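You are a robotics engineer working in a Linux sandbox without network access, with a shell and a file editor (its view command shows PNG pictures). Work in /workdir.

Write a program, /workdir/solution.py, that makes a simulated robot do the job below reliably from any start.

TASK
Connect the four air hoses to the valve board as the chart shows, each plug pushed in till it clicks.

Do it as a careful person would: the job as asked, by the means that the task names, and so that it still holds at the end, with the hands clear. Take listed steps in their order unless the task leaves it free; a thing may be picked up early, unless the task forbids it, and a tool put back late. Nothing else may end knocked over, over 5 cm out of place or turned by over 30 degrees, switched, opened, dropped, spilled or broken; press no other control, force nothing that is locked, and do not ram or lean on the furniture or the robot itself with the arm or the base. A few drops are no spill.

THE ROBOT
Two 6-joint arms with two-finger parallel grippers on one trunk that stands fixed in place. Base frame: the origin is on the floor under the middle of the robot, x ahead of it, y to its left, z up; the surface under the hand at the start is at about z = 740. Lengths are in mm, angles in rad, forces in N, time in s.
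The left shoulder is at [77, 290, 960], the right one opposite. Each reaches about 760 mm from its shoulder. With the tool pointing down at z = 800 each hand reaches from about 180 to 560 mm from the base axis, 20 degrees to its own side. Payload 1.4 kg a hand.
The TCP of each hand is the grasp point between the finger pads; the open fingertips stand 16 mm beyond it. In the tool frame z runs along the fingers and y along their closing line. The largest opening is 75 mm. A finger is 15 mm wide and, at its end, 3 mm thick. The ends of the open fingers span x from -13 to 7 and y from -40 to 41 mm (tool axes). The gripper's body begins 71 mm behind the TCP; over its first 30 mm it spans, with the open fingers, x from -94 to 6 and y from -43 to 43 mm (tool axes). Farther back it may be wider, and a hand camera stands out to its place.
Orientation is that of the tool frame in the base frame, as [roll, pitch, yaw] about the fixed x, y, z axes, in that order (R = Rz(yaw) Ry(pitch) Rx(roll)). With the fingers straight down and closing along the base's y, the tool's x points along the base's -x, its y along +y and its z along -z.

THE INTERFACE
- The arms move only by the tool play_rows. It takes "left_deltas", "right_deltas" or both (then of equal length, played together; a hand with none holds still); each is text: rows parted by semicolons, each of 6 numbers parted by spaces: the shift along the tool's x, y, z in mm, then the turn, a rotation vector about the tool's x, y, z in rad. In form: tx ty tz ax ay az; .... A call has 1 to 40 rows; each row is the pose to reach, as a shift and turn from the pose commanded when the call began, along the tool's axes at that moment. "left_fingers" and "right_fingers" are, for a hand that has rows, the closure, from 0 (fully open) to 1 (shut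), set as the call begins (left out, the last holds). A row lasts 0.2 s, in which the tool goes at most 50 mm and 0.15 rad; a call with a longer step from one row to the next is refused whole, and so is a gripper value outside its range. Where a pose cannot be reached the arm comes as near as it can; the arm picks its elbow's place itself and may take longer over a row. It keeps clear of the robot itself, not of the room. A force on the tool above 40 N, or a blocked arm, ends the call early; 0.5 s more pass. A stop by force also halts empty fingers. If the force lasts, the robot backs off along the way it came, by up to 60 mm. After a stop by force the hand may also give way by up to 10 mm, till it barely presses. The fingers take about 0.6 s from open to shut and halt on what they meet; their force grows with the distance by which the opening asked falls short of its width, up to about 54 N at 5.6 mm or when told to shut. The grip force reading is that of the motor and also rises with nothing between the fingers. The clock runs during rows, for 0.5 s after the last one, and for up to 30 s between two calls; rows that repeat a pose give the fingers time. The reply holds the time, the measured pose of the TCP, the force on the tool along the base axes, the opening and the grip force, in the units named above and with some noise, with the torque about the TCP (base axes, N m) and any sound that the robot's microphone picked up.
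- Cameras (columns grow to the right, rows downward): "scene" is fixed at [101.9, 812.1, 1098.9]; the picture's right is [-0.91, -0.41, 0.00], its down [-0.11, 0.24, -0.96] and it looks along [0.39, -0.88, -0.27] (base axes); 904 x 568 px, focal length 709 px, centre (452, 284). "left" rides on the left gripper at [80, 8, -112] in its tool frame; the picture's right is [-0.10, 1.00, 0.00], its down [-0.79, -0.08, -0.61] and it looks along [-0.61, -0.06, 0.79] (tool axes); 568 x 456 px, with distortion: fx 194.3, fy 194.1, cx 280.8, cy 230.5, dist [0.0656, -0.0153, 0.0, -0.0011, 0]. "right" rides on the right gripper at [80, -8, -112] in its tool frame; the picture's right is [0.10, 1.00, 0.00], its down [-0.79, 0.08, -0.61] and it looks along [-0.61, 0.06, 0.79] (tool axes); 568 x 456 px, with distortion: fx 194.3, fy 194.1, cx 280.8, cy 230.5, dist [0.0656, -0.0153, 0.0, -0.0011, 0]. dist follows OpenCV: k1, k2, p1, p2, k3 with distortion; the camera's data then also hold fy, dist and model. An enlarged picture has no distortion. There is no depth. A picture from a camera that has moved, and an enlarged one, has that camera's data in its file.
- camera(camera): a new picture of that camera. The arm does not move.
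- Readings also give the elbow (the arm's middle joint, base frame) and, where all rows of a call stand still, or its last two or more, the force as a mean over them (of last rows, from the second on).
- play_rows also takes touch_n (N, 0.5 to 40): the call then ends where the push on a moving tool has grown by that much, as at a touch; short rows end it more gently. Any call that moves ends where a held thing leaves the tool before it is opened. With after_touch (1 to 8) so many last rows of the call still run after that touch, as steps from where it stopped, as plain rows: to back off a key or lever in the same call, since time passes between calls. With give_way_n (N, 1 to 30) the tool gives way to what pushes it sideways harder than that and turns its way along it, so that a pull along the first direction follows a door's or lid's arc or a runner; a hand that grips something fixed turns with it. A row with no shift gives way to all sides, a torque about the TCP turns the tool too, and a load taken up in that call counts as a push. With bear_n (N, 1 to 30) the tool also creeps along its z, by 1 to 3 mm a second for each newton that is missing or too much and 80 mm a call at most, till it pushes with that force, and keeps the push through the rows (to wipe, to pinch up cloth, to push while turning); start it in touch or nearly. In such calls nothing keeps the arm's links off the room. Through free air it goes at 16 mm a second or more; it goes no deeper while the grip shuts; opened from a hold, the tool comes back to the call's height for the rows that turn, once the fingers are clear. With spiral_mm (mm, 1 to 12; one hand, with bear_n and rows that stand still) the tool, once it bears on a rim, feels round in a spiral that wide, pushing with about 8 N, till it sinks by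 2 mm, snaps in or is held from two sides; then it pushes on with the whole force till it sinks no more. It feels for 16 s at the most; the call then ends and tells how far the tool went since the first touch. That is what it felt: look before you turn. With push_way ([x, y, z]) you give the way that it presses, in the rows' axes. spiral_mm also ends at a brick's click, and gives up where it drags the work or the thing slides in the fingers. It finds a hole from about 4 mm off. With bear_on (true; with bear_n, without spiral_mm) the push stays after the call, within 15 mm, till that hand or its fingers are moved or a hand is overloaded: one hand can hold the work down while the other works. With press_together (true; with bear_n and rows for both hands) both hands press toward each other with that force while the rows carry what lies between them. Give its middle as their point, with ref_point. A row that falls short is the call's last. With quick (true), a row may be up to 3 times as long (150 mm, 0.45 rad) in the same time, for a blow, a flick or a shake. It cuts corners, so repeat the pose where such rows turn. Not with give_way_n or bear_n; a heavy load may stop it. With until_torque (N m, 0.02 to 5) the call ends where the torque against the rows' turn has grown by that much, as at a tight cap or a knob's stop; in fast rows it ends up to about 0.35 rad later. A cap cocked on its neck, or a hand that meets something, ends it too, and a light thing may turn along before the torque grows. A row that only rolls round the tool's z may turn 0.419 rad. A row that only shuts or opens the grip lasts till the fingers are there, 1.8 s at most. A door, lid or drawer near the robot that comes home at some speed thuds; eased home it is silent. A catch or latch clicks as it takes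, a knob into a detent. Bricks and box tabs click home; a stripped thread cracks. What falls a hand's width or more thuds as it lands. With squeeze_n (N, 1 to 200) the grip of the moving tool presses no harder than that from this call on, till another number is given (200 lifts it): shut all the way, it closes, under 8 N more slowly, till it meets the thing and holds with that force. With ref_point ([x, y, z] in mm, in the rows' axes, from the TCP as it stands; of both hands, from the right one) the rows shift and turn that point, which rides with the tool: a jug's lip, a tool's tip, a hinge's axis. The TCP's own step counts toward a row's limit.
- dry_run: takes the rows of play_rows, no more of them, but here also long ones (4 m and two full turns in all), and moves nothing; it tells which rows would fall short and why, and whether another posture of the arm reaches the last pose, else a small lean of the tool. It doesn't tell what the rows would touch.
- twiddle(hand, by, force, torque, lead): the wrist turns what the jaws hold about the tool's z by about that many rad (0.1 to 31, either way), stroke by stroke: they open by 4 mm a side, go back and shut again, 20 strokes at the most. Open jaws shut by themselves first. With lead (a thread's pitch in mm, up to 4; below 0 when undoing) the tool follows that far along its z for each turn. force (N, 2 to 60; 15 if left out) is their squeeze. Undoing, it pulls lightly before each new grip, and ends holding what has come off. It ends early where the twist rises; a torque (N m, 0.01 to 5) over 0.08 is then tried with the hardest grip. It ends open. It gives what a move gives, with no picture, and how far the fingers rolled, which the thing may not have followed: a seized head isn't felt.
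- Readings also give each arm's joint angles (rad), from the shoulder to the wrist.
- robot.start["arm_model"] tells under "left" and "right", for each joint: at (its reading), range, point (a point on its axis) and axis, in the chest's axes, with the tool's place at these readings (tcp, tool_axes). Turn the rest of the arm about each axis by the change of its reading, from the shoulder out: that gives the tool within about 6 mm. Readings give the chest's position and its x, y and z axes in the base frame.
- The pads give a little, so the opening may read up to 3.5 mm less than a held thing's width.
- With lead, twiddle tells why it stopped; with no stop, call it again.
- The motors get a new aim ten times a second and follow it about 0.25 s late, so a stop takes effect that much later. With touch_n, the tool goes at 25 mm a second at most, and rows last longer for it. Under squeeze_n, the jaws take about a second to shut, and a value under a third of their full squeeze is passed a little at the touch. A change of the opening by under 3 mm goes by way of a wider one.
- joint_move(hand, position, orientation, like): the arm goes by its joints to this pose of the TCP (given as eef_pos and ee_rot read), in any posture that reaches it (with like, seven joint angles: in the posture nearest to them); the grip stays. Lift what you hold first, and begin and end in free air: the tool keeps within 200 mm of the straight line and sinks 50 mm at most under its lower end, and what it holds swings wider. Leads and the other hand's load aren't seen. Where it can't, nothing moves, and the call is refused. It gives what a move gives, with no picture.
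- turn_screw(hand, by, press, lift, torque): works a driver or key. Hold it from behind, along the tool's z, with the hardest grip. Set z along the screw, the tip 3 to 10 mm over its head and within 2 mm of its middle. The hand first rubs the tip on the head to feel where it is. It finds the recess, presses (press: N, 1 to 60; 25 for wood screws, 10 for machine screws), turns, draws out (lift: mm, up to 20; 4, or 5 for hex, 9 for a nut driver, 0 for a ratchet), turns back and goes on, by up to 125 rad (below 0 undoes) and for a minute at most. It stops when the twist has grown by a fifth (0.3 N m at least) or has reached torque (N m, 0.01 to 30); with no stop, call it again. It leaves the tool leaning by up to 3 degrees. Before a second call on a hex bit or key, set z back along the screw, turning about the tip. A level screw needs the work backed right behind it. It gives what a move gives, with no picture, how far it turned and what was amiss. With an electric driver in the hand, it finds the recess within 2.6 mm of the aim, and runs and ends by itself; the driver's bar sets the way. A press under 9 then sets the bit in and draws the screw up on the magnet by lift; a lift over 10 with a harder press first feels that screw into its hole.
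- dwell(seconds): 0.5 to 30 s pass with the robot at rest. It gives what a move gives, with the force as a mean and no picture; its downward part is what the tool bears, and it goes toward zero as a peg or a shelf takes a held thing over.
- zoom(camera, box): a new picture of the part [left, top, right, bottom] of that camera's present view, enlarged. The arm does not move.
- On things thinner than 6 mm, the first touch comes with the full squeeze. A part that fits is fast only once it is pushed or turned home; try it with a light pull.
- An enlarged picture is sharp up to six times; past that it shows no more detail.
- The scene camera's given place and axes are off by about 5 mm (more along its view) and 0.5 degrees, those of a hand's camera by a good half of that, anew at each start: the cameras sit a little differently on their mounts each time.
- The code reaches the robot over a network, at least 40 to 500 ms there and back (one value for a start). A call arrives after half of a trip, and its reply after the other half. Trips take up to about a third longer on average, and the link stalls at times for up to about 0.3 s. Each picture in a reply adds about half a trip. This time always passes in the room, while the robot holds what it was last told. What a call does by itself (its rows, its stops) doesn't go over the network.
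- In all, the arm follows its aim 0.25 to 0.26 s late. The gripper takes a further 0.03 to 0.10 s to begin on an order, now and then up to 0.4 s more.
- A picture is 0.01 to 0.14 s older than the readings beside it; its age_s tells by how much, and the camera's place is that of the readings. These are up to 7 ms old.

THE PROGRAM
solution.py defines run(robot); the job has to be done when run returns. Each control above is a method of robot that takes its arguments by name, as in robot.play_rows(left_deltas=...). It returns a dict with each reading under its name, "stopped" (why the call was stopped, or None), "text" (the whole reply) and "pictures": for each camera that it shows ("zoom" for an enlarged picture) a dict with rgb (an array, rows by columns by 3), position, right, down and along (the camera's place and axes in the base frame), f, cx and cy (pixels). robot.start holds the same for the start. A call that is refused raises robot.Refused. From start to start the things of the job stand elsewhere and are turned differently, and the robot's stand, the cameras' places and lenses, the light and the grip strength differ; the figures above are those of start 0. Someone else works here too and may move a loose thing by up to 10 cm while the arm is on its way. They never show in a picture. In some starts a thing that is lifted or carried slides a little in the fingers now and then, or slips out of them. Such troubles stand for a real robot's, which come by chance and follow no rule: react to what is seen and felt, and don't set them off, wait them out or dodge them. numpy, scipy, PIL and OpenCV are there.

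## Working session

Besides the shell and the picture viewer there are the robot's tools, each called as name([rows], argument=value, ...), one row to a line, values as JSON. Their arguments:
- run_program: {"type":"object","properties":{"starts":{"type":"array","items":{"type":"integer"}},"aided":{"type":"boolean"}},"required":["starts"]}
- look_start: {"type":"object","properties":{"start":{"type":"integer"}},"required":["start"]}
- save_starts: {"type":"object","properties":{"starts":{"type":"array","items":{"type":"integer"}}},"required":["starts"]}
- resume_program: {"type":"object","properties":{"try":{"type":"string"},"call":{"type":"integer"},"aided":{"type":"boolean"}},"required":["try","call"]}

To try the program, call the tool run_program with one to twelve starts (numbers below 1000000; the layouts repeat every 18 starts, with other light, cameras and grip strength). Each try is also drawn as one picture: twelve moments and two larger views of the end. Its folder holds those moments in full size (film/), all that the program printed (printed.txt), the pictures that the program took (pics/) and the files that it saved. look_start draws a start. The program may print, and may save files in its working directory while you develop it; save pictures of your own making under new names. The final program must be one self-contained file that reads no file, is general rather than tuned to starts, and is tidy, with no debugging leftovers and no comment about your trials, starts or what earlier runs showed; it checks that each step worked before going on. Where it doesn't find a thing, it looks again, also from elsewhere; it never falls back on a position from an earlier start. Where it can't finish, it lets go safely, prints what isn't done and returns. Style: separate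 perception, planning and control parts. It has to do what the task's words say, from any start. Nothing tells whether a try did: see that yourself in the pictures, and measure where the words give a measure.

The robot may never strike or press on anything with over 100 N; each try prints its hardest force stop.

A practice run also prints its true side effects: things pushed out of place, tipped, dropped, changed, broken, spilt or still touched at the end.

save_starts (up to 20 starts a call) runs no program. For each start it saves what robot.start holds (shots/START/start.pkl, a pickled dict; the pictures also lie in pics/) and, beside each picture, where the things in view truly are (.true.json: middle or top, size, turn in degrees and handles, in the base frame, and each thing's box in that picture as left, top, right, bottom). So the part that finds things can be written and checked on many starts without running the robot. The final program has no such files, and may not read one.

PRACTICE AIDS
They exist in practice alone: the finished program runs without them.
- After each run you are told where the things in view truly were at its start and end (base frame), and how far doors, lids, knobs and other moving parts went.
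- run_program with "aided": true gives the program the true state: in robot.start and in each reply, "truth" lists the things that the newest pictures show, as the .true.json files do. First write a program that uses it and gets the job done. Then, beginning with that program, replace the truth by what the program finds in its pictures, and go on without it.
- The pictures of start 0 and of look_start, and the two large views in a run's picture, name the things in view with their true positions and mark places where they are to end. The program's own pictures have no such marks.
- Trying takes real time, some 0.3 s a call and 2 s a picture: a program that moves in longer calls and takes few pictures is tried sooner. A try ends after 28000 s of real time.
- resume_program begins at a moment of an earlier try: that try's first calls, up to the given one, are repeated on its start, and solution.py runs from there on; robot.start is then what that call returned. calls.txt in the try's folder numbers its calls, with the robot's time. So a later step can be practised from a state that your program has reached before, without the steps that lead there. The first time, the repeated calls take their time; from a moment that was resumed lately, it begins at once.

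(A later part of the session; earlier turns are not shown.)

View /workdir/tmp/scene_0.png

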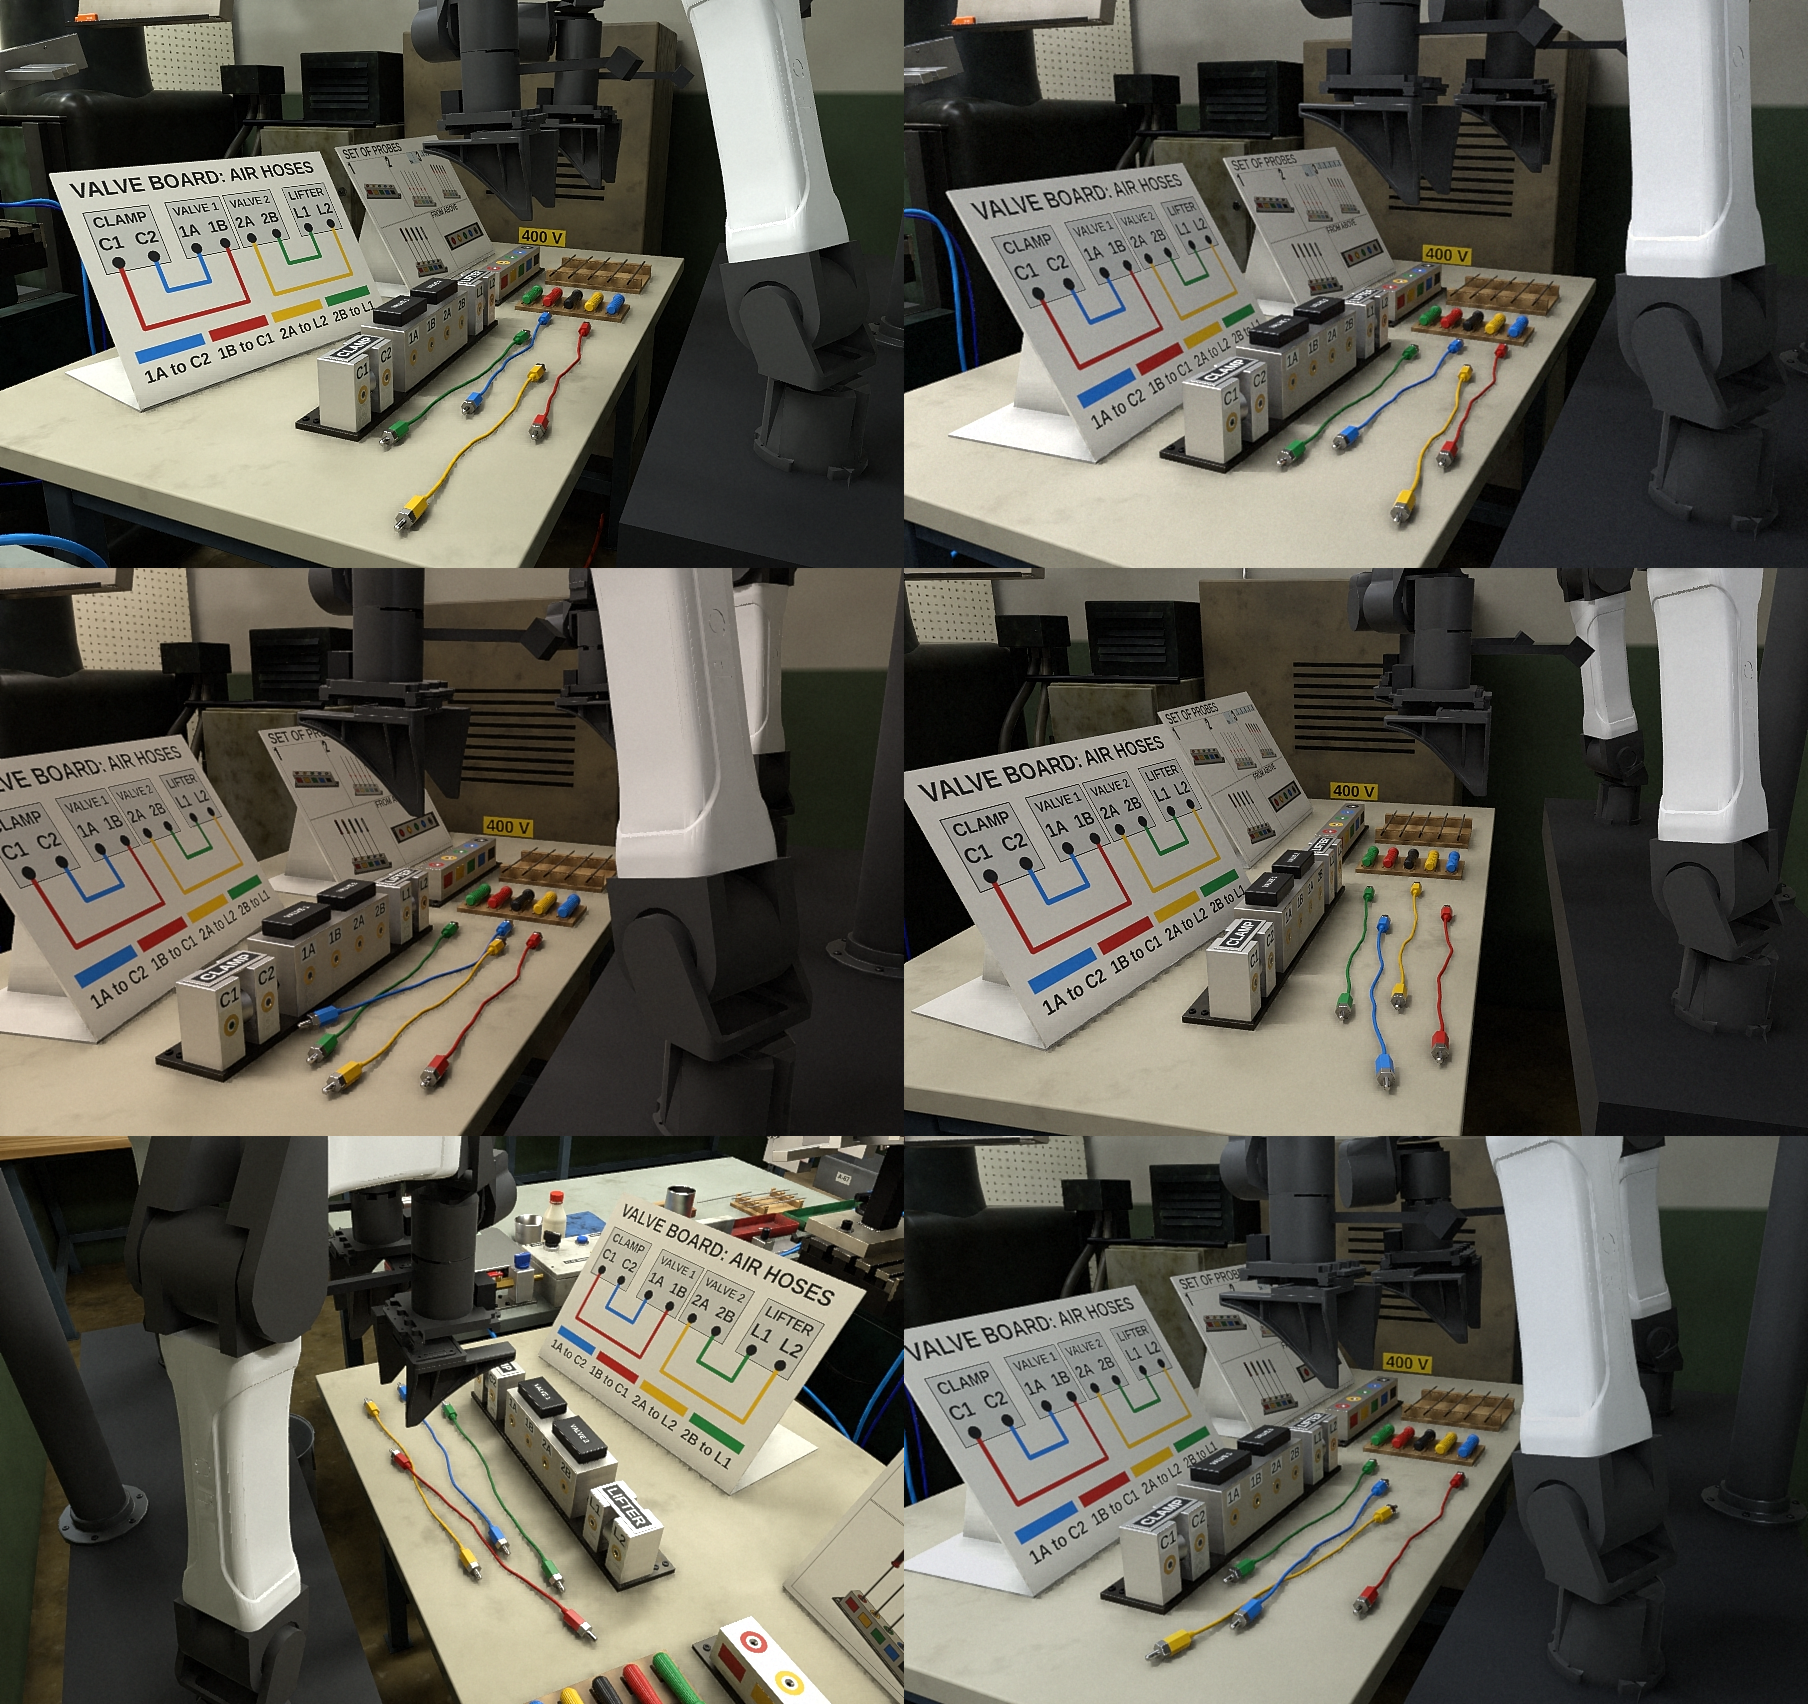

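View /workdir/tmp/scene_1.png

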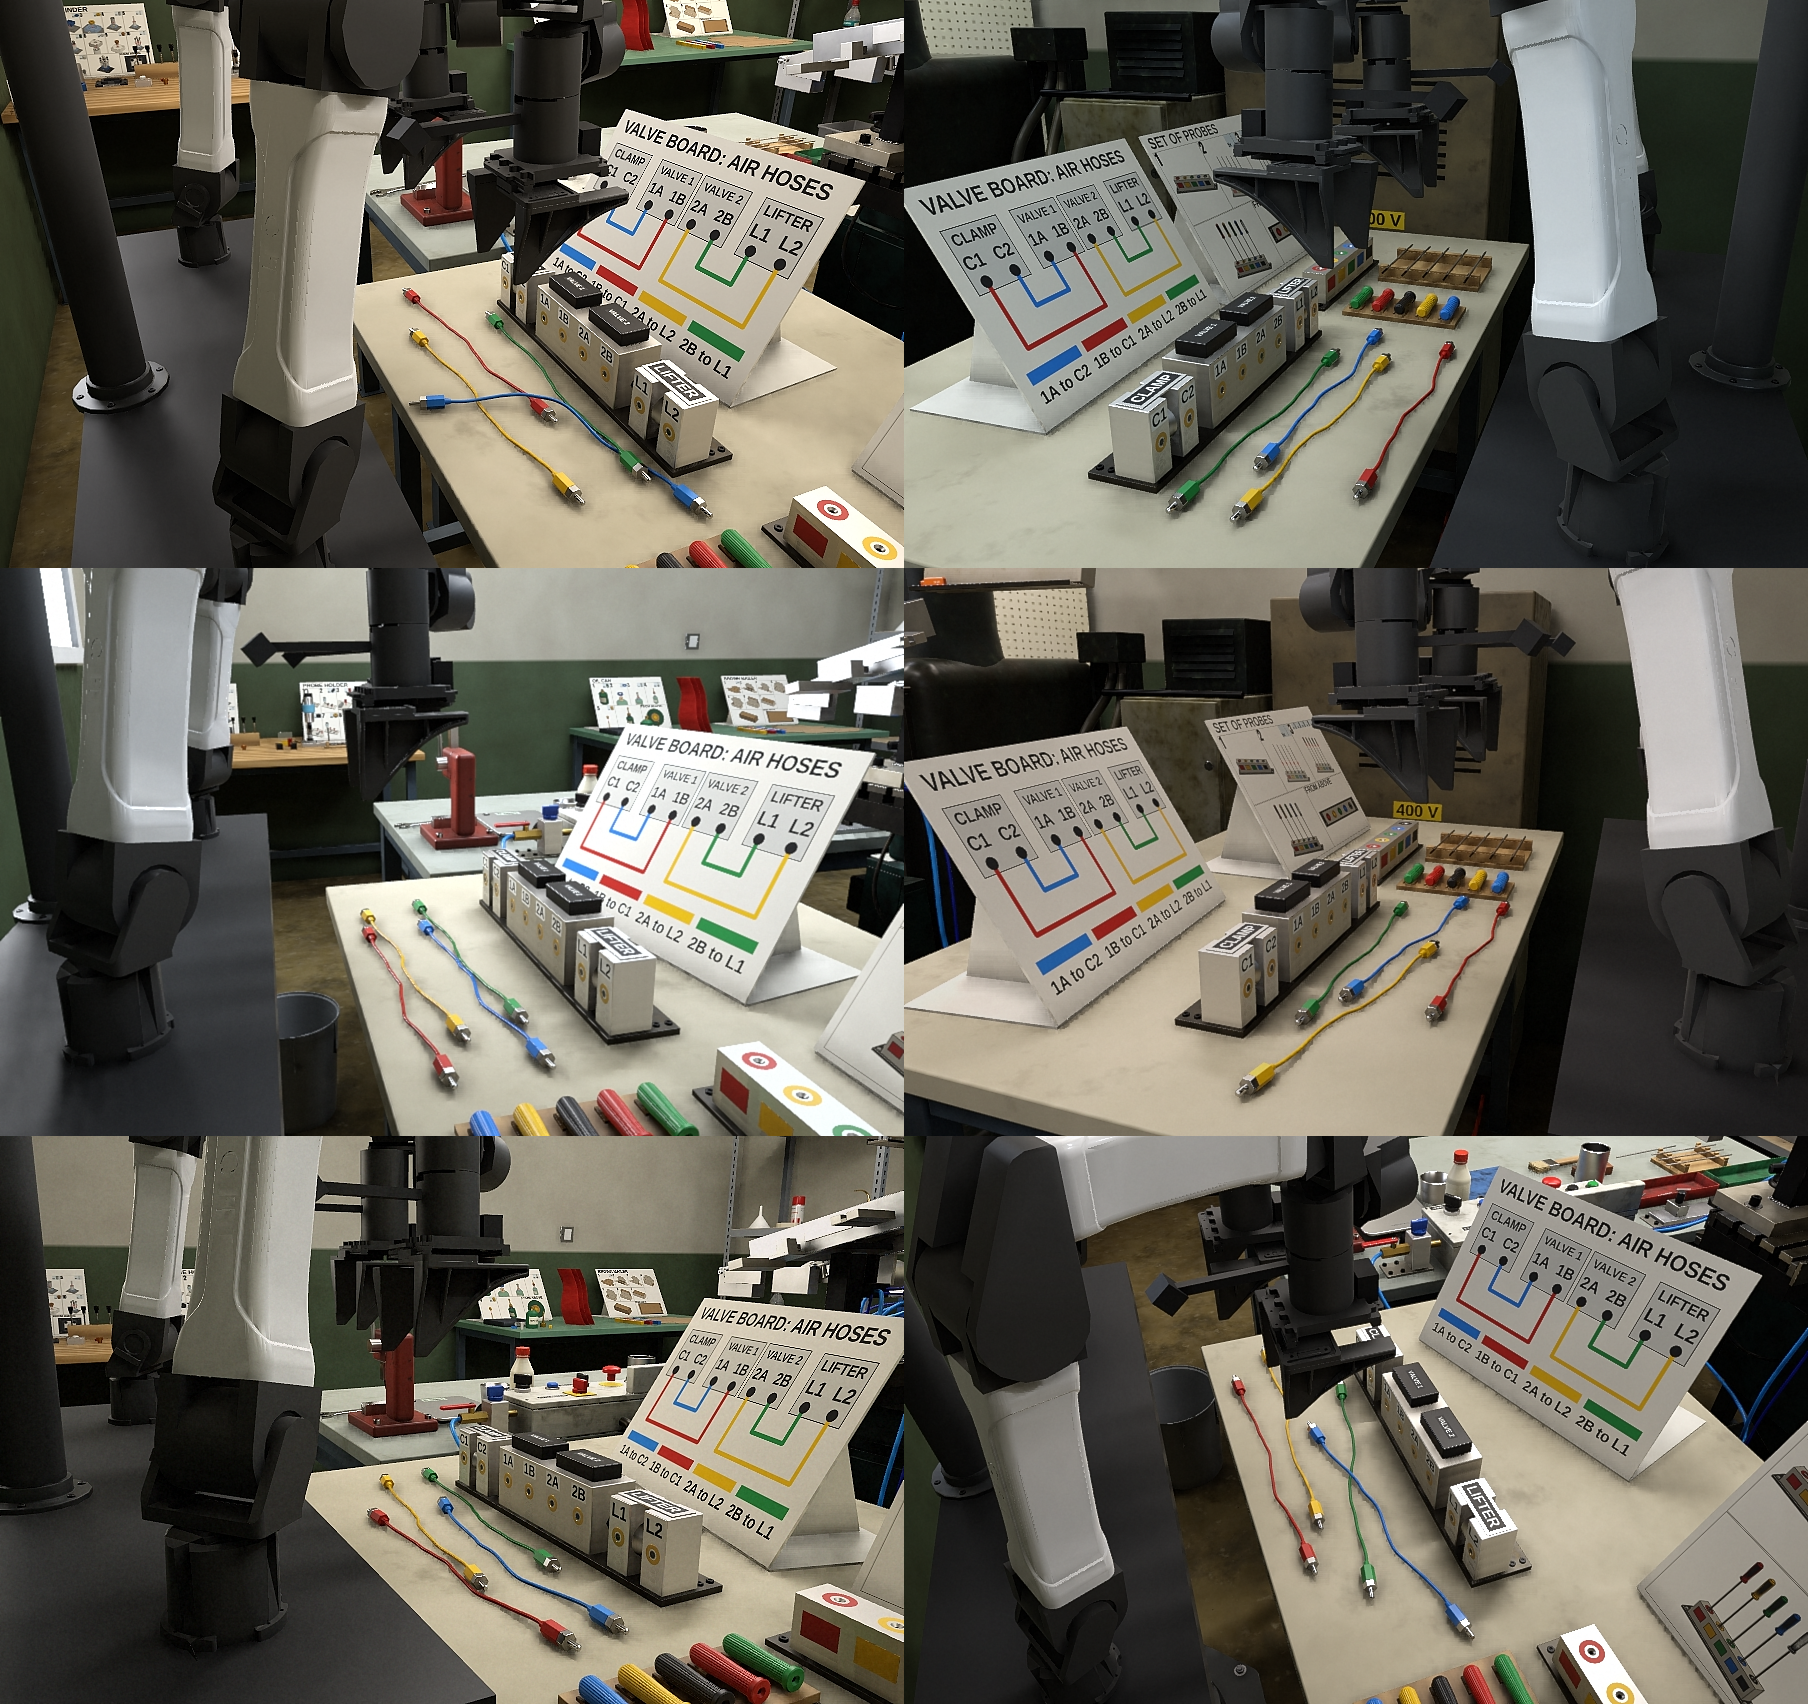

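View /workdir/tmp/scene_2.png

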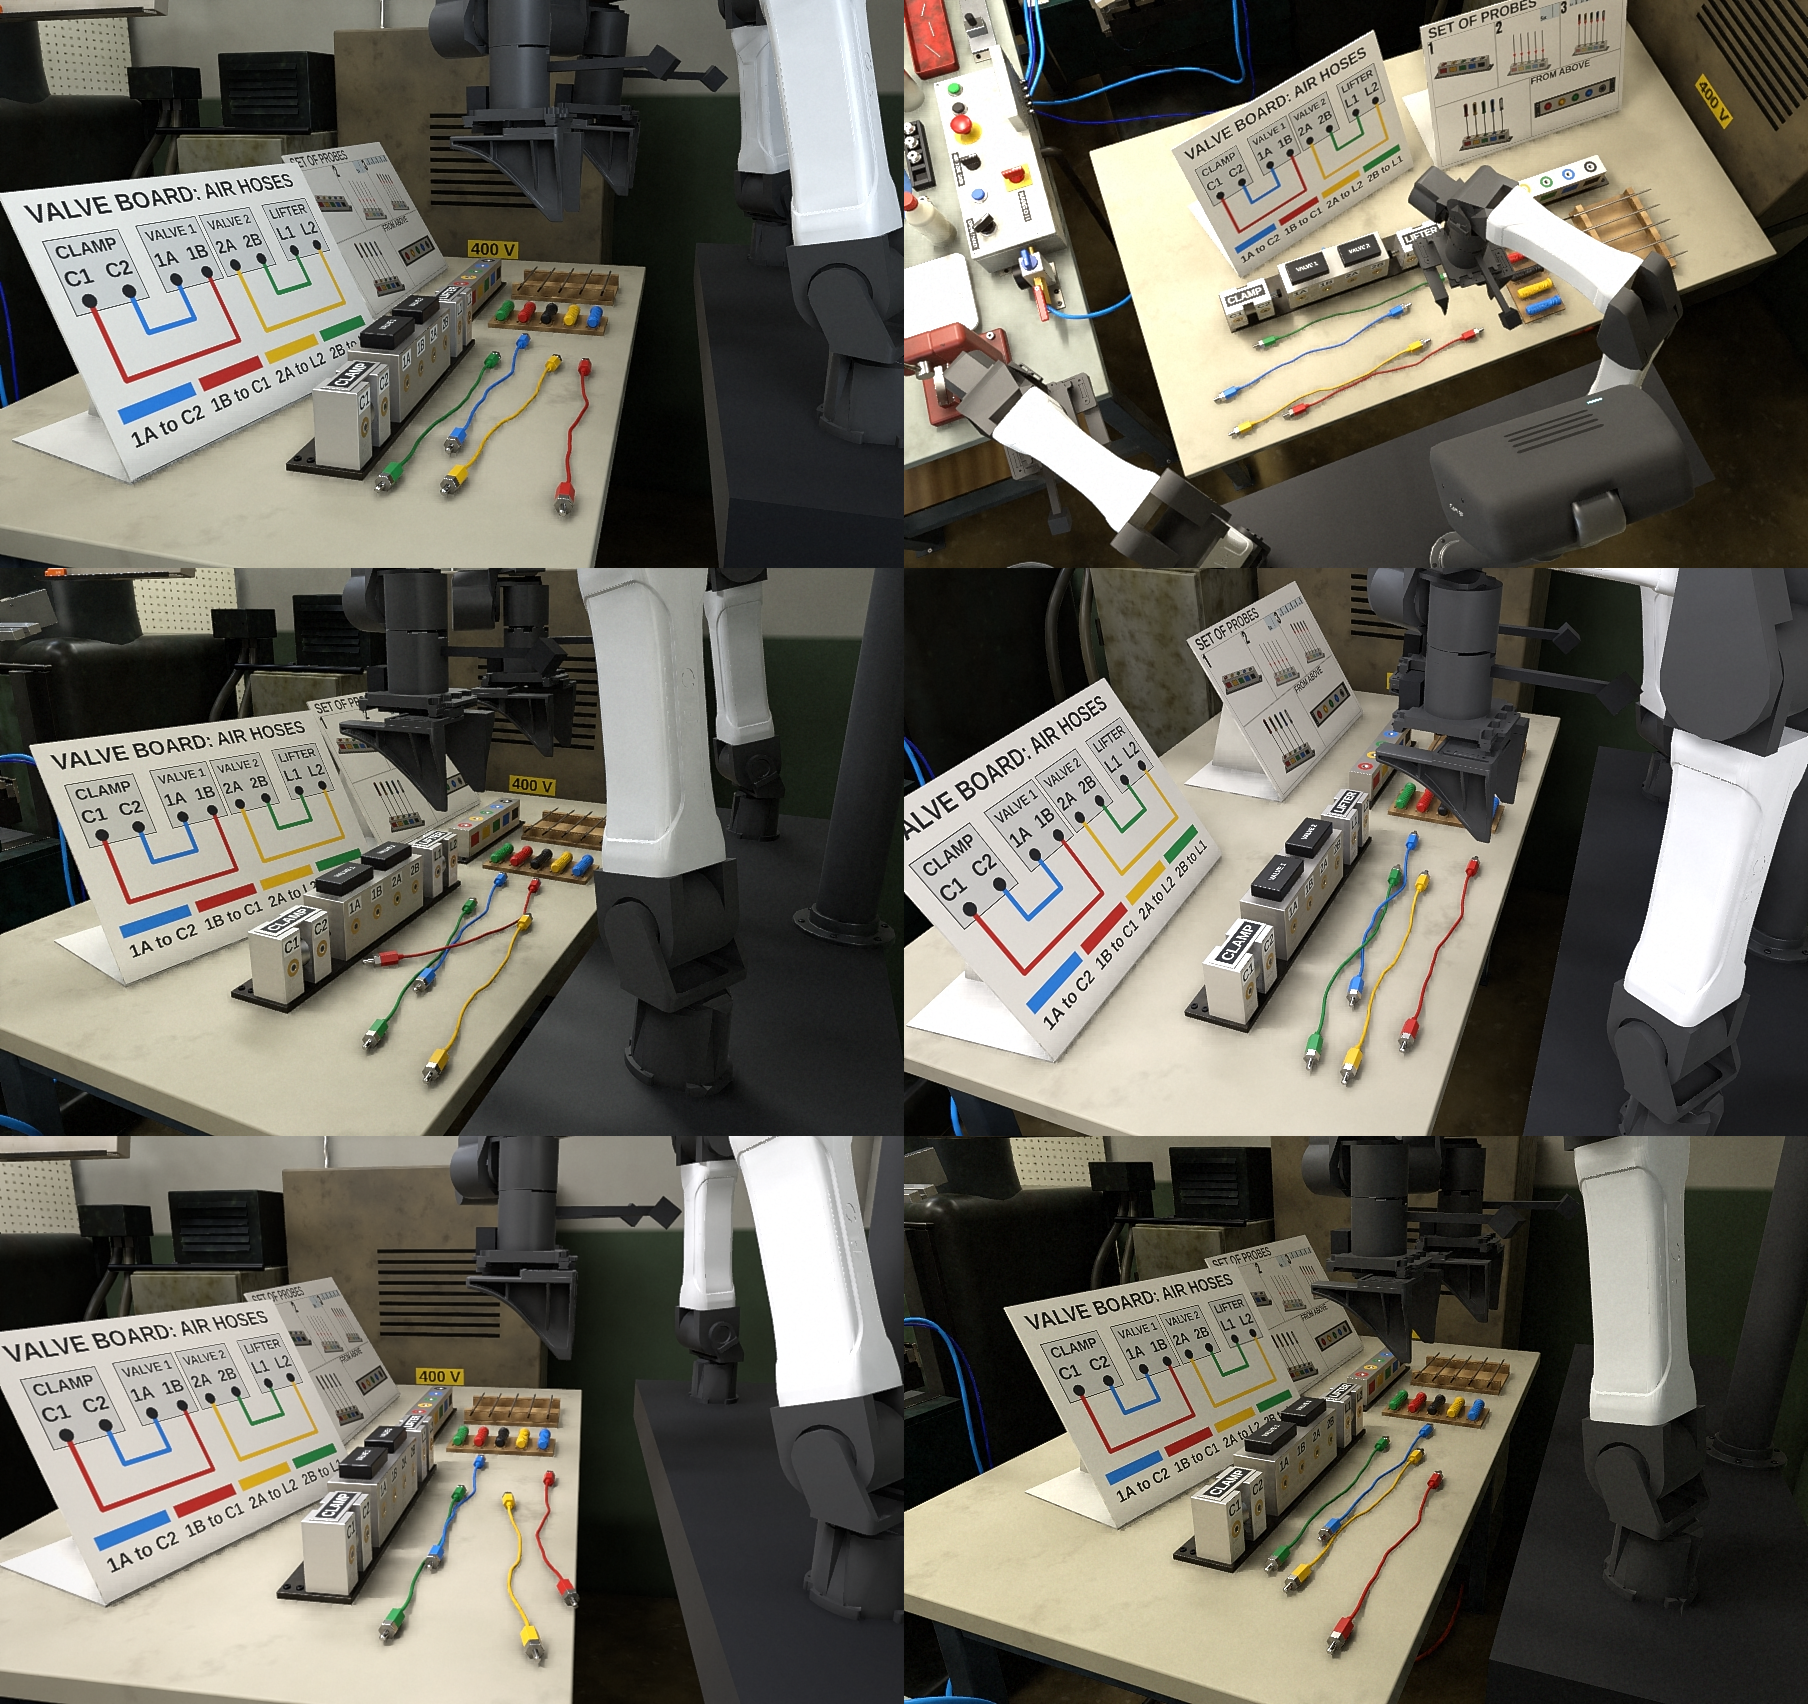

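```bash
cd /workdir; python3 -c "
import pickle, json, numpy as np
names=set()
for s in range(18):
    d=pickle.load(open(f'shots/{s}/start.pkl','rb'))
    print('==',s,d['left_eef_pos'],d['left_ee_rot'],d['right_eef_pos'],d['right_ee_rot'],d['chest position'])
    T={}
    for c in ('scene','left','right'):
        for t in json.load(open(f'shots/{s}/pics/000_{c}.true.json'))['things']:
            names.add(t['name'])
            T[(t['name'],tuple(t['centre']))]=t
    for k,t in T.items():
        if 'plug' in k[0] or 'board' in k[0]: print('   ',k,t.get('yaw'),t.get('tilt'),t.get('size'))
print(names)
" | head -230
```

```text
== 0 [311.0, 118.3, 996.7] [-3.129, 0.002, 3.128] [300.6, -140.2, 995.5] [3.131, -0.007, -3.128] [-0.1, -0.0, 959.9]
    ('blue hose plug', (392.0, 97.0, 747.0)) 84.0 90 [15.0, 17.0, 43.0]
    ('blue hose plug', (406.0, -264.0, 747.0)) 81.0 90 [15.0, 17.0, 43.0]
    ('red hose plug', (302.0, 124.0, 747.0)) 97.0 90 [15.0, 17.0, 43.0]
    ('red hose plug', (335.0, -235.0, 747.0)) 78.0 90 [15.0, 17.0, 43.0]
    ('yellow hose plug', (356.0, 325.0, 747.0)) 79.0 90 [15.0, 17.0, 43.0]
    ('yellow hose plug', (350.0, -36.0, 747.0)) 78.0 90 [15.0, 17.0, 43.0]
    ('green hose plug', (439.0, 199.0, 747.0)) 71.0 90 [15.0, 17.0, 43.0]
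    ('green hose plug', (410.0, -161.0, 747.0)) 83.0 90 [15.0, 17.0, 43.0]
    ('handle board', (383.0, -345.0, 745.0)) -90.0 0 [84.0, 180.0, 11.0]
== 1 [293.5, 155.0, 1026.3] [-3.128, 0.0, 3.124] [248.2, -124.4, 1034.5] [3.136, 0.026, -3.133] [0.0, -0.1, 959.9]
    ('blue hose plug', (394.0, 112.0, 747.0)) 79.0 90 [15.0, 17.0, 43.0]
    ('blue hose plug', (379.0, -249.0, 747.0)) 77.0 90 [15.0, 17.0, 43.0]
    ('red hose plug', (285.0, 102.0, 747.0)) 96.0 90 [15.0, 17.0, 43.0]
    ('red hose plug', (314.0, -257.0, 747.0)) 78.0 90 [15.0, 17.0, 43.0]
    ('yellow hose plug', (289.0, 214.0, 747.0)) 88.0 90 [15.0, 17.0, 43.0]
    ('yellow hose plug', (335.0, -144.0, 747.0)) 86.0 90 [15.0, 17.0, 43.0]
    ('green hose plug', (428.0, 167.0, 747.0)) 76.0 90 [15.0, 17.0, 43.0]
    ('green hose plug', (430.0, -194.0, 747.0)) 88.0 90 [15.0, 17.0, 43.0]
    ('handle board', (383.0, -345.0, 745.0)) -90.0 0 [84.0, 180.0, 11.0]
== 2 [310.7, 119.7, 997.8] [-3.126, -0.005, 3.135] [261.7, -460.7, 991.5] [-3.138, -0.007, 3.126] [-0.0, 0.1, 960.2]
    ('blue hose plug', (456.0, 93.0, 747.0)) -114.0 90 [15.0, 17.0, 43.0]
    ('blue hose plug', (375.0, -252.0, 747.0)) 27.0 90 [15.0, 17.0, 43.0]
    ('red hose plug', (304.0, 139.0, 747.0)) 95.0 90 [15.0, 17.0, 43.0]
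    ('red hose plug', (322.0, -221.0, 747.0)) 76.0 90 [15.0, 17.0, 43.0]
    ('yellow hose plug', (373.0, 180.0, 747.0)) 52.0 90 [15.0, 17.0, 43.0]
    ('yellow hose plug', (360.0, -180.0, 747.0)) 61.0 90 [15.0, 17.0, 43.0]
    ('green hose plug', (418.0, 145.0, 747.0)) 65.0 90 [15.0, 17.0, 43.0]
    ('green hose plug', (442.0, -215.0, 747.0)) 91.0 90 [15.0, 17.0, 43.0]
== 3 [257.0, 89.2, 997.6] [-3.126, -0.002, 3.133] [306.5, -142.4, 1000.9] [3.136, 0.024, -3.136] [0.1, -0.1, 960.0]
    ('blue hose plug', (324.0, 272.0, 747.0)) 97.0 90 [15.0, 17.0, 43.0]
    ('blue hose plug', (385.0, -84.0, 747.0)) 81.0 90 [15.0, 17.0, 43.0]
    ('red hose plug', (278.0, 220.0, 747.0)) 96.0 90 [15.0, 17.0, 43.0]
    ('red hose plug', (303.0, -140.0, 747.0)) 77.0 90 [15.0, 17.0, 43.0]
    ('yellow hose plug', (333.0, 128.0, 747.0)) 84.0 90 [15.0, 17.0, 43.0]
    ('yellow hose plug', (359.0, -232.0, 747.0)) 83.0 90 [15.0, 17.0, 43.0]
    ('green hose plug', (388.0, 163.0, 747.0)) 92.0 90 [15.0, 17.0, 43.0]
    ('green hose plug', (428.0, -196.0, 747.0)) 97.0 90 [15.0, 17.0, 43.0]
== 4 [258.9, 93.5, 996.7] [3.136, 0.016, 3.128] [261.7, -84.4, 995.6] [-3.135, 0.014, -3.128] [-0.1, -0.1, 960.0]
    ('blue hose plug', (371.0, 261.0, 747.0)) 82.0 90 [15.0, 17.0, 43.0]
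    ('blue hose plug', (377.0, -100.0, 747.0)) 80.0 90 [15.0, 17.0, 43.0]
    ('red hose plug', (311.0, 102.0, 747.0)) 107.0 90 [15.0, 17.0, 43.0]
    ('red hose plug', (405.0, -246.0, 747.0)) 93.0 90 [15.0, 17.0, 43.0]
    ('yellow hose plug', (309.0, 239.0, 747.0)) 77.0 90 [15.0, 17.0, 43.0]
    ('yellow hose plug', (329.0, -122.0, 747.0)) 77.0 90 [15.0, 17.0, 43.0]
    ('green hose plug', (420.0, 186.0, 747.0)) 74.0 90 [15.0, 17.0, 43.0]
    ('green hose plug', (412.0, -174.0, 747.0)) 87.0 90 [15.0, 17.0, 43.0]
    ('handle board', (383.0, -345.0, 745.0)) -90.0 0 [84.0, 180.0, 11.0]
== 5 [302.0, 138.8, 996.4] [-3.133, 0.0, 3.126] [255.8, -91.6, 996.0] [-3.14, 0.002, -3.124] [-0.1, 0.0, 959.9]
    ('blue hose plug', (392.0, 196.0, 747.0)) -75.0 90 [15.0, 17.0, 43.0]
    ('blue hose plug', (387.0, -165.0, 747.0)) 74.0 90 [15.0, 17.0, 43.0]
    ('red hose plug', (295.0, 128.0, 747.0)) 92.0 90 [15.0, 17.0, 43.0]
    ('red hose plug', (295.0, -233.0, 747.0)) 73.0 90 [15.0, 17.0, 43.0]
    ('yellow hose plug', (430.0, 267.0, 747.0)) 85.0 90 [15.0, 17.0, 43.0]
    ('yellow hose plug', (349.0, -86.0, 747.0)) 72.0 90 [15.0, 17.0, 43.0]
    ('green hose plug', (443.0, 125.0, 747.0)) 72.0 90 [15.0, 17.0, 43.0]
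    ('green hose plug', (430.0, -234.0, 747.0)) 98.0 90 [15.0, 17.0, 43.0]
    ('handle board', (383.0, -345.0, 745.0)) -90.0 0 [84.0, 180.0, 11.0]
== 6 [299.7, 149.7, 998.6] [3.134, 0.019, -3.131] [306.9, -129.5, 995.8] [3.14, 0.002, -3.124] [-0.1, -0.1, 959.9]
    ('blue hose plug', (276.0, 4.0, 747.0)) -8.0 90 [15.0, 17.0, 43.0]
    ('blue hose plug', (463.0, -261.0, 747.0)) 122.0 90 [15.0, 17.0, 43.0]
    ('red hose plug', (353.0, 288.0, 747.0)) 104.0 90 [15.0, 17.0, 43.0]
    ('red hose plug', (400.0, -70.0, 747.0)) 145.0 90 [15.0, 17.0, 43.0]
    ('yellow hose plug', (320.0, 162.0, 747.0)) 86.0 90 [15.0, 17.0, 43.0]
    ('yellow hose plug', (358.0, -197.0, 747.0)) 85.0 90 [15.0, 17.0, 43.0]
    ('green hose plug', (440.0, 165.0, 747.0)) 17.0 90 [15.0, 17.0, 43.0]
    ('green hose plug', (440.0, -196.0, 748.0)) -179.0 90 [15.0, 17.0, 43.0]
== 7 [298.0, 147.5, 996.2] [-3.129, -0.002, 3.129] [305.1, -135.1, 995.9] [3.14, 0.001, -3.131] [0.0, -0.0, 959.9]
    ('blue hose plug', (396.0, 133.0, 747.0)) 81.0 90 [15.0, 17.0, 43.0]
    ('blue hose plug', (392.0, -228.0, 747.0)) 79.0 90 [15.0, 17.0, 43.0]
    ('red hose plug', (284.0, 146.0, 747.0)) 91.0 90 [15.0, 17.0, 43.0]
    ('red hose plug', (283.0, -215.0, 747.0)) 73.0 90 [15.0, 17.0, 43.0]
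    ('yellow hose plug', (377.0, 216.0, 747.0)) 77.0 90 [15.0, 17.0, 43.0]
    ('yellow hose plug', (354.0, -144.0, 747.0)) 75.0 90 [15.0, 17.0, 43.0]
    ('green hose plug', (439.0, 224.0, 747.0)) 73.0 90 [15.0, 17.0, 43.0]
    ('green hose plug', (424.0, -137.0, 747.0)) 86.0 90 [15.0, 17.0, 43.0]
    ('handle board', (383.0, -345.0, 745.0)) -90.0 0 [84.0, 180.0, 11.0]
== 8 [305.9, 139.5, 995.9] [3.131, 0.01, 3.13] [260.2, -87.1, 995.7] [-3.131, 0.009, -3.126] [-0.2, 0.1, 959.8]
    ('blue hose plug', (366.0, 132.0, 747.0)) 87.0 90 [15.0, 17.0, 43.0]
    ('blue hose plug', (400.0, -227.0, 747.0)) 85.0 90 [15.0, 17.0, 43.0]
    ('red hose plug', (287.0, 128.0, 747.0)) 95.0 90 [15.0, 17.0, 43.0]
    ('red hose plug', (306.0, -233.0, 747.0)) 76.0 90 [15.0, 17.0, 43.0]
    ('yellow hose plug', (294.0, 197.0, 747.0)) 87.0 90 [15.0, 17.0, 43.0]
    ('yellow hose plug', (337.0, -162.0, 747.0)) 86.0 90 [15.0, 17.0, 43.0]
    ('green hose plug', (375.0, 216.0, 747.0)) 81.0 90 [15.0, 17.0, 43.0]
    ('green hose plug', (405.0, -144.0, 747.0)) 93.0 90 [15.0, 17.0, 43.0]
    ('handle board', (383.0, -345.0, 745.0)) -90.0 0 [84.0, 180.0, 11.0]
== 9 [303.6, 132.4, 997.7] [-3.123, 0.001, 3.126] [306.9, -138.7, 1001.7] [3.129, 0.021, -3.134] [0.1, -0.0, 960.0]
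    ('blue hose plug', (405.0, 95.0, 747.0)) 73.0 90 [15.0, 17.0, 43.0]
    ('blue hose plug', (353.0, -262.0, 747.0)) 71.0 90 [15.0, 17.0, 43.0]
    ('red hose plug', (306.0, 104.0, 747.0)) 89.0 90 [15.0, 17.0, 43.0]
    ('red hose plug', (290.0, -257.0, 747.0)) 71.0 90 [15.0, 17.0, 43.0]
    ('yellow hose plug', (421.0, 291.0, 747.0)) 69.0 90 [15.0, 17.0, 43.0]
    ('yellow hose plug', (352.0, -64.0, 747.0)) 68.0 90 [15.0, 17.0, 43.0]
    ('green hose plug', (429.0, 159.0, 747.0)) 76.0 90 [15.0, 17.0, 43.0]
    ('green hose plug', (432.0, -202.0, 747.0)) 88.0 90 [15.0, 17.0, 43.0]
== 10 [296.4, 152.0, 996.2] [-3.129, -0.002, 3.128] [257.2, -85.8, 996.5] [3.128, -0.002, -3.124] [-0.0, 0.1, 960.0]
    ('blue hose plug', (412.0, 131.0, 747.0)) 60.0 90 [15.0, 17.0, 43.0]
    ('blue hose plug', (402.0, -229.0, 747.0)) 85.0 90 [15.0, 17.0, 43.0]
    ('red hose plug', (314.0, 126.0, 747.0)) 96.0 90 [15.0, 17.0, 43.0]
    ('red hose plug', (346.0, -234.0, 747.0)) 78.0 90 [15.0, 17.0, 43.0]
    ('yellow hose plug', (382.0, 261.0, 747.0)) 84.0 90 [15.0, 17.0, 43.0]
    ('yellow hose plug', (338.0, -98.0, 747.0)) 89.0 90 [15.0, 17.0, 43.0]
    ('green hose plug', (451.0, 266.0, 747.0)) 71.0 90 [15.0, 17.0, 43.0]
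    ('green hose plug', (426.0, -94.0, 747.0)) 84.0 90 [15.0, 17.0, 43.0]
    ('handle board', (383.0, -345.0, 745.0)) -90.0 0 [84.0, 180.0, 11.0]
== 11 [265.1, 58.2, 998.1] [-3.128, 0.0, 3.124] [294.4, -153.2, 1016.8] [3.133, -0.007, -3.129] [0.0, 0.2, 960.0]
    ('blue hose plug', (371.0, 47.0, 747.0)) -66.0 90 [15.0, 17.0, 43.0]
    ('blue hose plug', (438.0, -307.0, 747.0)) 66.0 90 [15.0, 17.0, 43.0]
    ('red hose plug', (288.0, 191.0, 747.0)) 94.0 90 [15.0, 17.0, 43.0]
    ('red hose plug', (302.0, -170.0, 747.0)) 75.0 90 [15.0, 17.0, 43.0]
    ('yellow hose plug', (349.0, 253.0, 747.0)) 77.0 90 [15.0, 17.0, 43.0]
    ('yellow hose plug', (330.0, -108.0, 747.0)) 76.0 90 [15.0, 17.0, 43.0]
    ('green hose plug', (438.0, 128.0, 747.0)) 25.0 90 [15.0, 17.0, 43.0]
    ('green hose plug', (359.0, -223.0, 747.0)) 67.0 90 [15.0, 17.0, 43.0]
    ('handle board', (383.0, -395.0, 745.0)) -90.0 0 [84.0, 180.0, 11.0]
== 12 [303.7, 141.2, 996.4] [-3.142, 0.007, 3.13] [261.1, -85.3, 995.6] [-3.133, 0.012, -3.13] [0.0, 0.0, 959.8]
    ('blue hose plug', (407.0, 177.0, 747.0)) 80.0 90 [15.0, 17.0, 43.0]
    ('blue hose plug', (401.0, -184.0, 747.0)) 78.0 90 [15.0, 17.0, 43.0]
    ('red hose plug', (281.0, 266.0, 747.0)) 95.0 90 [15.0, 17.0, 43.0]
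    ('red hose plug', (303.0, -94.0, 747.0)) 77.0 90 [15.0, 17.0, 43.0]
    ('yellow hose plug', (386.0, 259.0, 747.0)) 74.0 90 [15.0, 17.0, 43.0]
    ('yellow hose plug', (344.0, -100.0, 747.0)) 72.0 90 [15.0, 17.0, 43.0]
    ('green hose plug', (445.0, 270.0, 747.0)) 73.0 90 [15.0, 17.0, 43.0]
    ('green hose plug', (426.0, -91.0, 747.0)) 85.0 90 [15.0, 17.0, 43.0]
    ('handle board', (383.0, -295.0, 745.0)) -90.0 0 [84.0, 180.0, 11.0]
== 13 [262.8, 460.1, 1029.1] [3.135, 0.007, -3.129] [297.6, -146.1, 995.8] [3.129, -0.005, -3.128] [0.1, 0.1, 960.0]
    ('blue hose plug', (362.0, 262.0, 747.0)) 88.0 90 [15.0, 17.0, 43.0]
    ('blue hose plug', (402.0, -97.0, 747.0)) 86.0 90 [15.0, 17.0, 43.0]
    ('red hose plug', (289.0, 157.0, 747.0)) 95.0 90 [15.0, 17.0, 43.0]
    ('red hose plug', (310.0, -204.0, 747.0)) 76.0 90 [15.0, 17.0, 43.0]
    ('yellow hose plug', (293.0, 256.0, 747.0)) 85.0 90 [15.0, 17.0, 43.0]
    ('yellow hose plug', (325.0, -103.0, 747.0)) 84.0 90 [15.0, 17.0, 43.0]
    ('green hose plug', (430.0, 166.0, 747.0)) 76.0 90 [15.0, 17.0, 43.0]
    ('green hose plug', (434.0, -195.0, 747.0)) 89.0 90 [15.0, 17.0, 43.0]
    ('handle board', (383.0, -345.0, 745.0)) -90.0 0 [84.0, 180.0, 11.0]
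== 14 [301.2, 140.7, 996.0] [-3.13, -0.003, 3.128] [299.0, -144.1, 996.6] [3.131, -0.003, -3.128] [-0.1, -0.0, 960.2]
    ('blue hose plug', (368.0, 101.0, 747.0)) 107.0 90 [15.0, 17.0, 43.0]
    ('blue hose plug', (418.0, -257.0, 747.0)) 91.0 90 [15.0, 17.0, 43.0]
    ('red hose plug', (442.0, 74.0, 747.0)) -124.0 90 [15.0, 17.0, 43.0]
    ('red hose plug', (360.0, -256.0, 747.0)) 105.0 90 [15.0, 17.0, 43.0]
    ('yellow hose plug', (280.0, 240.0, 747.0)) 89.0 90 [15.0, 17.0, 43.0]
    ('yellow hose plug', (324.0, -118.0, 747.0)) 80.0 90 [15.0, 17.0, 43.0]
    ('green hose plug', (359.0, 221.0, 747.0)) 86.0 90 [15.0, 17.0, 43.0]
    ('green hose plug', (416.0, -136.0, 747.0)) 90.0 90 [15.0, 17.0, 43.0]
    ('handle board', (383.0, -345.0, 745.0)) -90.0 0 [84.0, 180.0, 11.0]
== 15 [238.6, 130.7, 1032.5] [-3.129, 0.0, 3.128] [311.5, -114.3, 995.5] [3.131, -0.009, -3.13] [-0.1, -0.0, 960.0]
    ('blue hose plug', (379.0, 122.0, 747.0)) 126.0 90 [15.0, 17.0, 43.0]
    ('blue hose plug', (409.0, -233.0, 747.0)) 144.0 90 [15.0, 17.0, 43.0]
    ('red hose plug', (302.0, 167.0, 747.0)) 92.0 90 [15.0, 17.0, 43.0]
    ('red hose plug', (305.0, -194.0, 747.0)) 74.0 90 [15.0, 17.0, 43.0]
    ('yellow hose plug', (346.0, 229.0, 747.0)) 83.0 90 [15.0, 17.0, 43.0]
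    ('yellow hose plug', (365.0, -132.0, 747.0)) 82.0 90 [15.0, 17.0, 43.0]
    ('green hose plug', (390.0, 224.0, 747.0)) 148.0 90 [15.0, 17.0, 43.0]
    ('green hose plug', (406.0, -133.0, 747.0)) 90.0 90 [15.0, 17.0, 43.0]
== 16 [268.9, 52.7, 997.8] [-3.14, 0.014, 3.124] [281.6, -178.8, 995.7] [3.13, -0.005, -3.134] [0.0, -0.0, 960.0]
    ('blue hose plug', (408.0, 66.0, 747.0)) -81.0 90 [15.0, 17.0, 43.0]
    ('blue hose plug', (406.0, -295.0, 747.0)) 91.0 90 [15.0, 17.0, 43.0]
    ('red hose plug', (256.0, 123.0, 747.0)) 107.0 90 [15.0, 17.0, 43.0]
    ('red hose plug', (293.0, -233.0, 747.0)) 64.0 90 [15.0, 17.0, 43.0]
    ('yellow hose plug', (286.0, 220.0, 747.0)) 99.0 90 [15.0, 17.0, 43.0]
    ('yellow hose plug', (345.0, -134.0, 747.0)) 89.0 90 [15.0, 17.0, 43.0]
    ('green hose plug', (419.0, 210.0, 747.0)) 68.0 90 [15.0, 17.0, 43.0]
    ('green hose plug', (414.0, -151.0, 747.0)) 26.0 90 [15.0, 17.0, 43.0]
    ('handle board', (383.0, -395.0, 745.0)) -90.0 0 [84.0, 180.0, 11.0]
== 17 [303.1, 141.3, 996.0] [3.136, 0.005, 3.126] [262.9, -62.5, 997.1] [3.129, -0.01, -3.126] [0.1, -0.0, 960.2]
    ('blue hose plug', (403.0, 157.0, 747.0)) 80.0 90 [15.0, 17.0, 43.0]
    ('blue hose plug', (374.0, -204.0, 747.0)) 82.0 90 [15.0, 17.0, 43.0]
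    ('red hose plug', (318.0, 329.0, 747.0)) 91.0 90 [15.0, 17.0, 43.0]
    ('red hose plug', (314.0, -32.0, 747.0)) 72.0 90 [15.0, 17.0, 43.0]
    ('yellow hose plug', (397.0, 261.0, 747.0)) 82.0 90 [15.0, 17.0, 43.0]
    ('yellow hose plug', (361.0, -99.0, 747.0)) 76.0 90 [15.0, 17.0, 43.0]
    ('green hose plug', (433.0, 236.0, 747.0)) 75.0 90 [15.0, 17.0, 43.0]
    ('green hose plug', (425.0, -125.0, 747.0)) 87.0 90 [15.0, 17.0, 43.0]
    ('handle board', (383.0, -295.0, 745.0)) -90.0 0 [84.0, 180.0, 11.0]
{'yellow hose plug', 'probe stem', 'green air hose', 'green hose plug', 'blue handle', 'black handle', 'blue hose plug', 'red handle', 'red air hose', 'yellow air hose', 'blue air hose', 'red hose plug', 'yellow handle', 'handle board'}
```

look_start(start=10)

```text
clock: 0.0
left_eef_pos: [296.4, 152.0, 996.2]
left_ee_rot: [-3.129, -0.002, 3.128]
left_contact_force: [-0.1, -0.6, 0.0]
left_ft_torque: [0.02, -0.05, -0.02]
left_finger_gap: 75.0
left_gripper_force: 0.0
left_joint angles: [0.482, 0.169, 0.0, 1.578, 1.391, 1.559, 0.468]
left_elbow: [117.0, 269.9, 1220.0]
right_eef_pos: [257.2, -85.8, 996.5]
right_ee_rot: [3.128, -0.002, -3.124]
right_contact_force: [-0.8, 0.7, 0.4]
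right_ft_torque: [0.06, 0.01, -0.01]
right_finger_gap: 75.0
right_gripper_force: 0.0
right_joint angles: [0.723, 0.188, 0.0, 1.553, 1.393, 1.56, 0.705]
right_elbow: [111.9, -254.1, 1219.0]
chest position: [-0.0, 0.1, 960.0]
chest axes: [[1.0, 0.0, 0.0], [0.0, 1.0, 0.0], [0.0, 0.0, 1.0]]
pictures: runs/002_start10/pics/000_scene.png, runs/002_start10/pics/000_right.png, runs/002_start10/pics/000_left.png
```

```bash
cd /workdir; python3 -c "
import pickle, numpy as np
from PIL import Image
d=pickle.load(open('shots/10/start.pkl','rb'))
im=Image.fromarray(d['pictures']['scene']['rgb']).crop((340,260,760,540)).resize((1680,1120),Image.LANCZOS); im.save('tmp/a.png')
ims=[]
for s in (0,2,6,13):
    d=pickle.load(open(f'shots/{s}/start.pkl','rb'))
    ims.append(np.hstack([d['pictures'][c]['rgb'][::-1,::-1] for c in ('left','right')]))
Image.fromarray(np.vstack(ims)).save('tmp/b.png')
"
```

```text
(no output)
```

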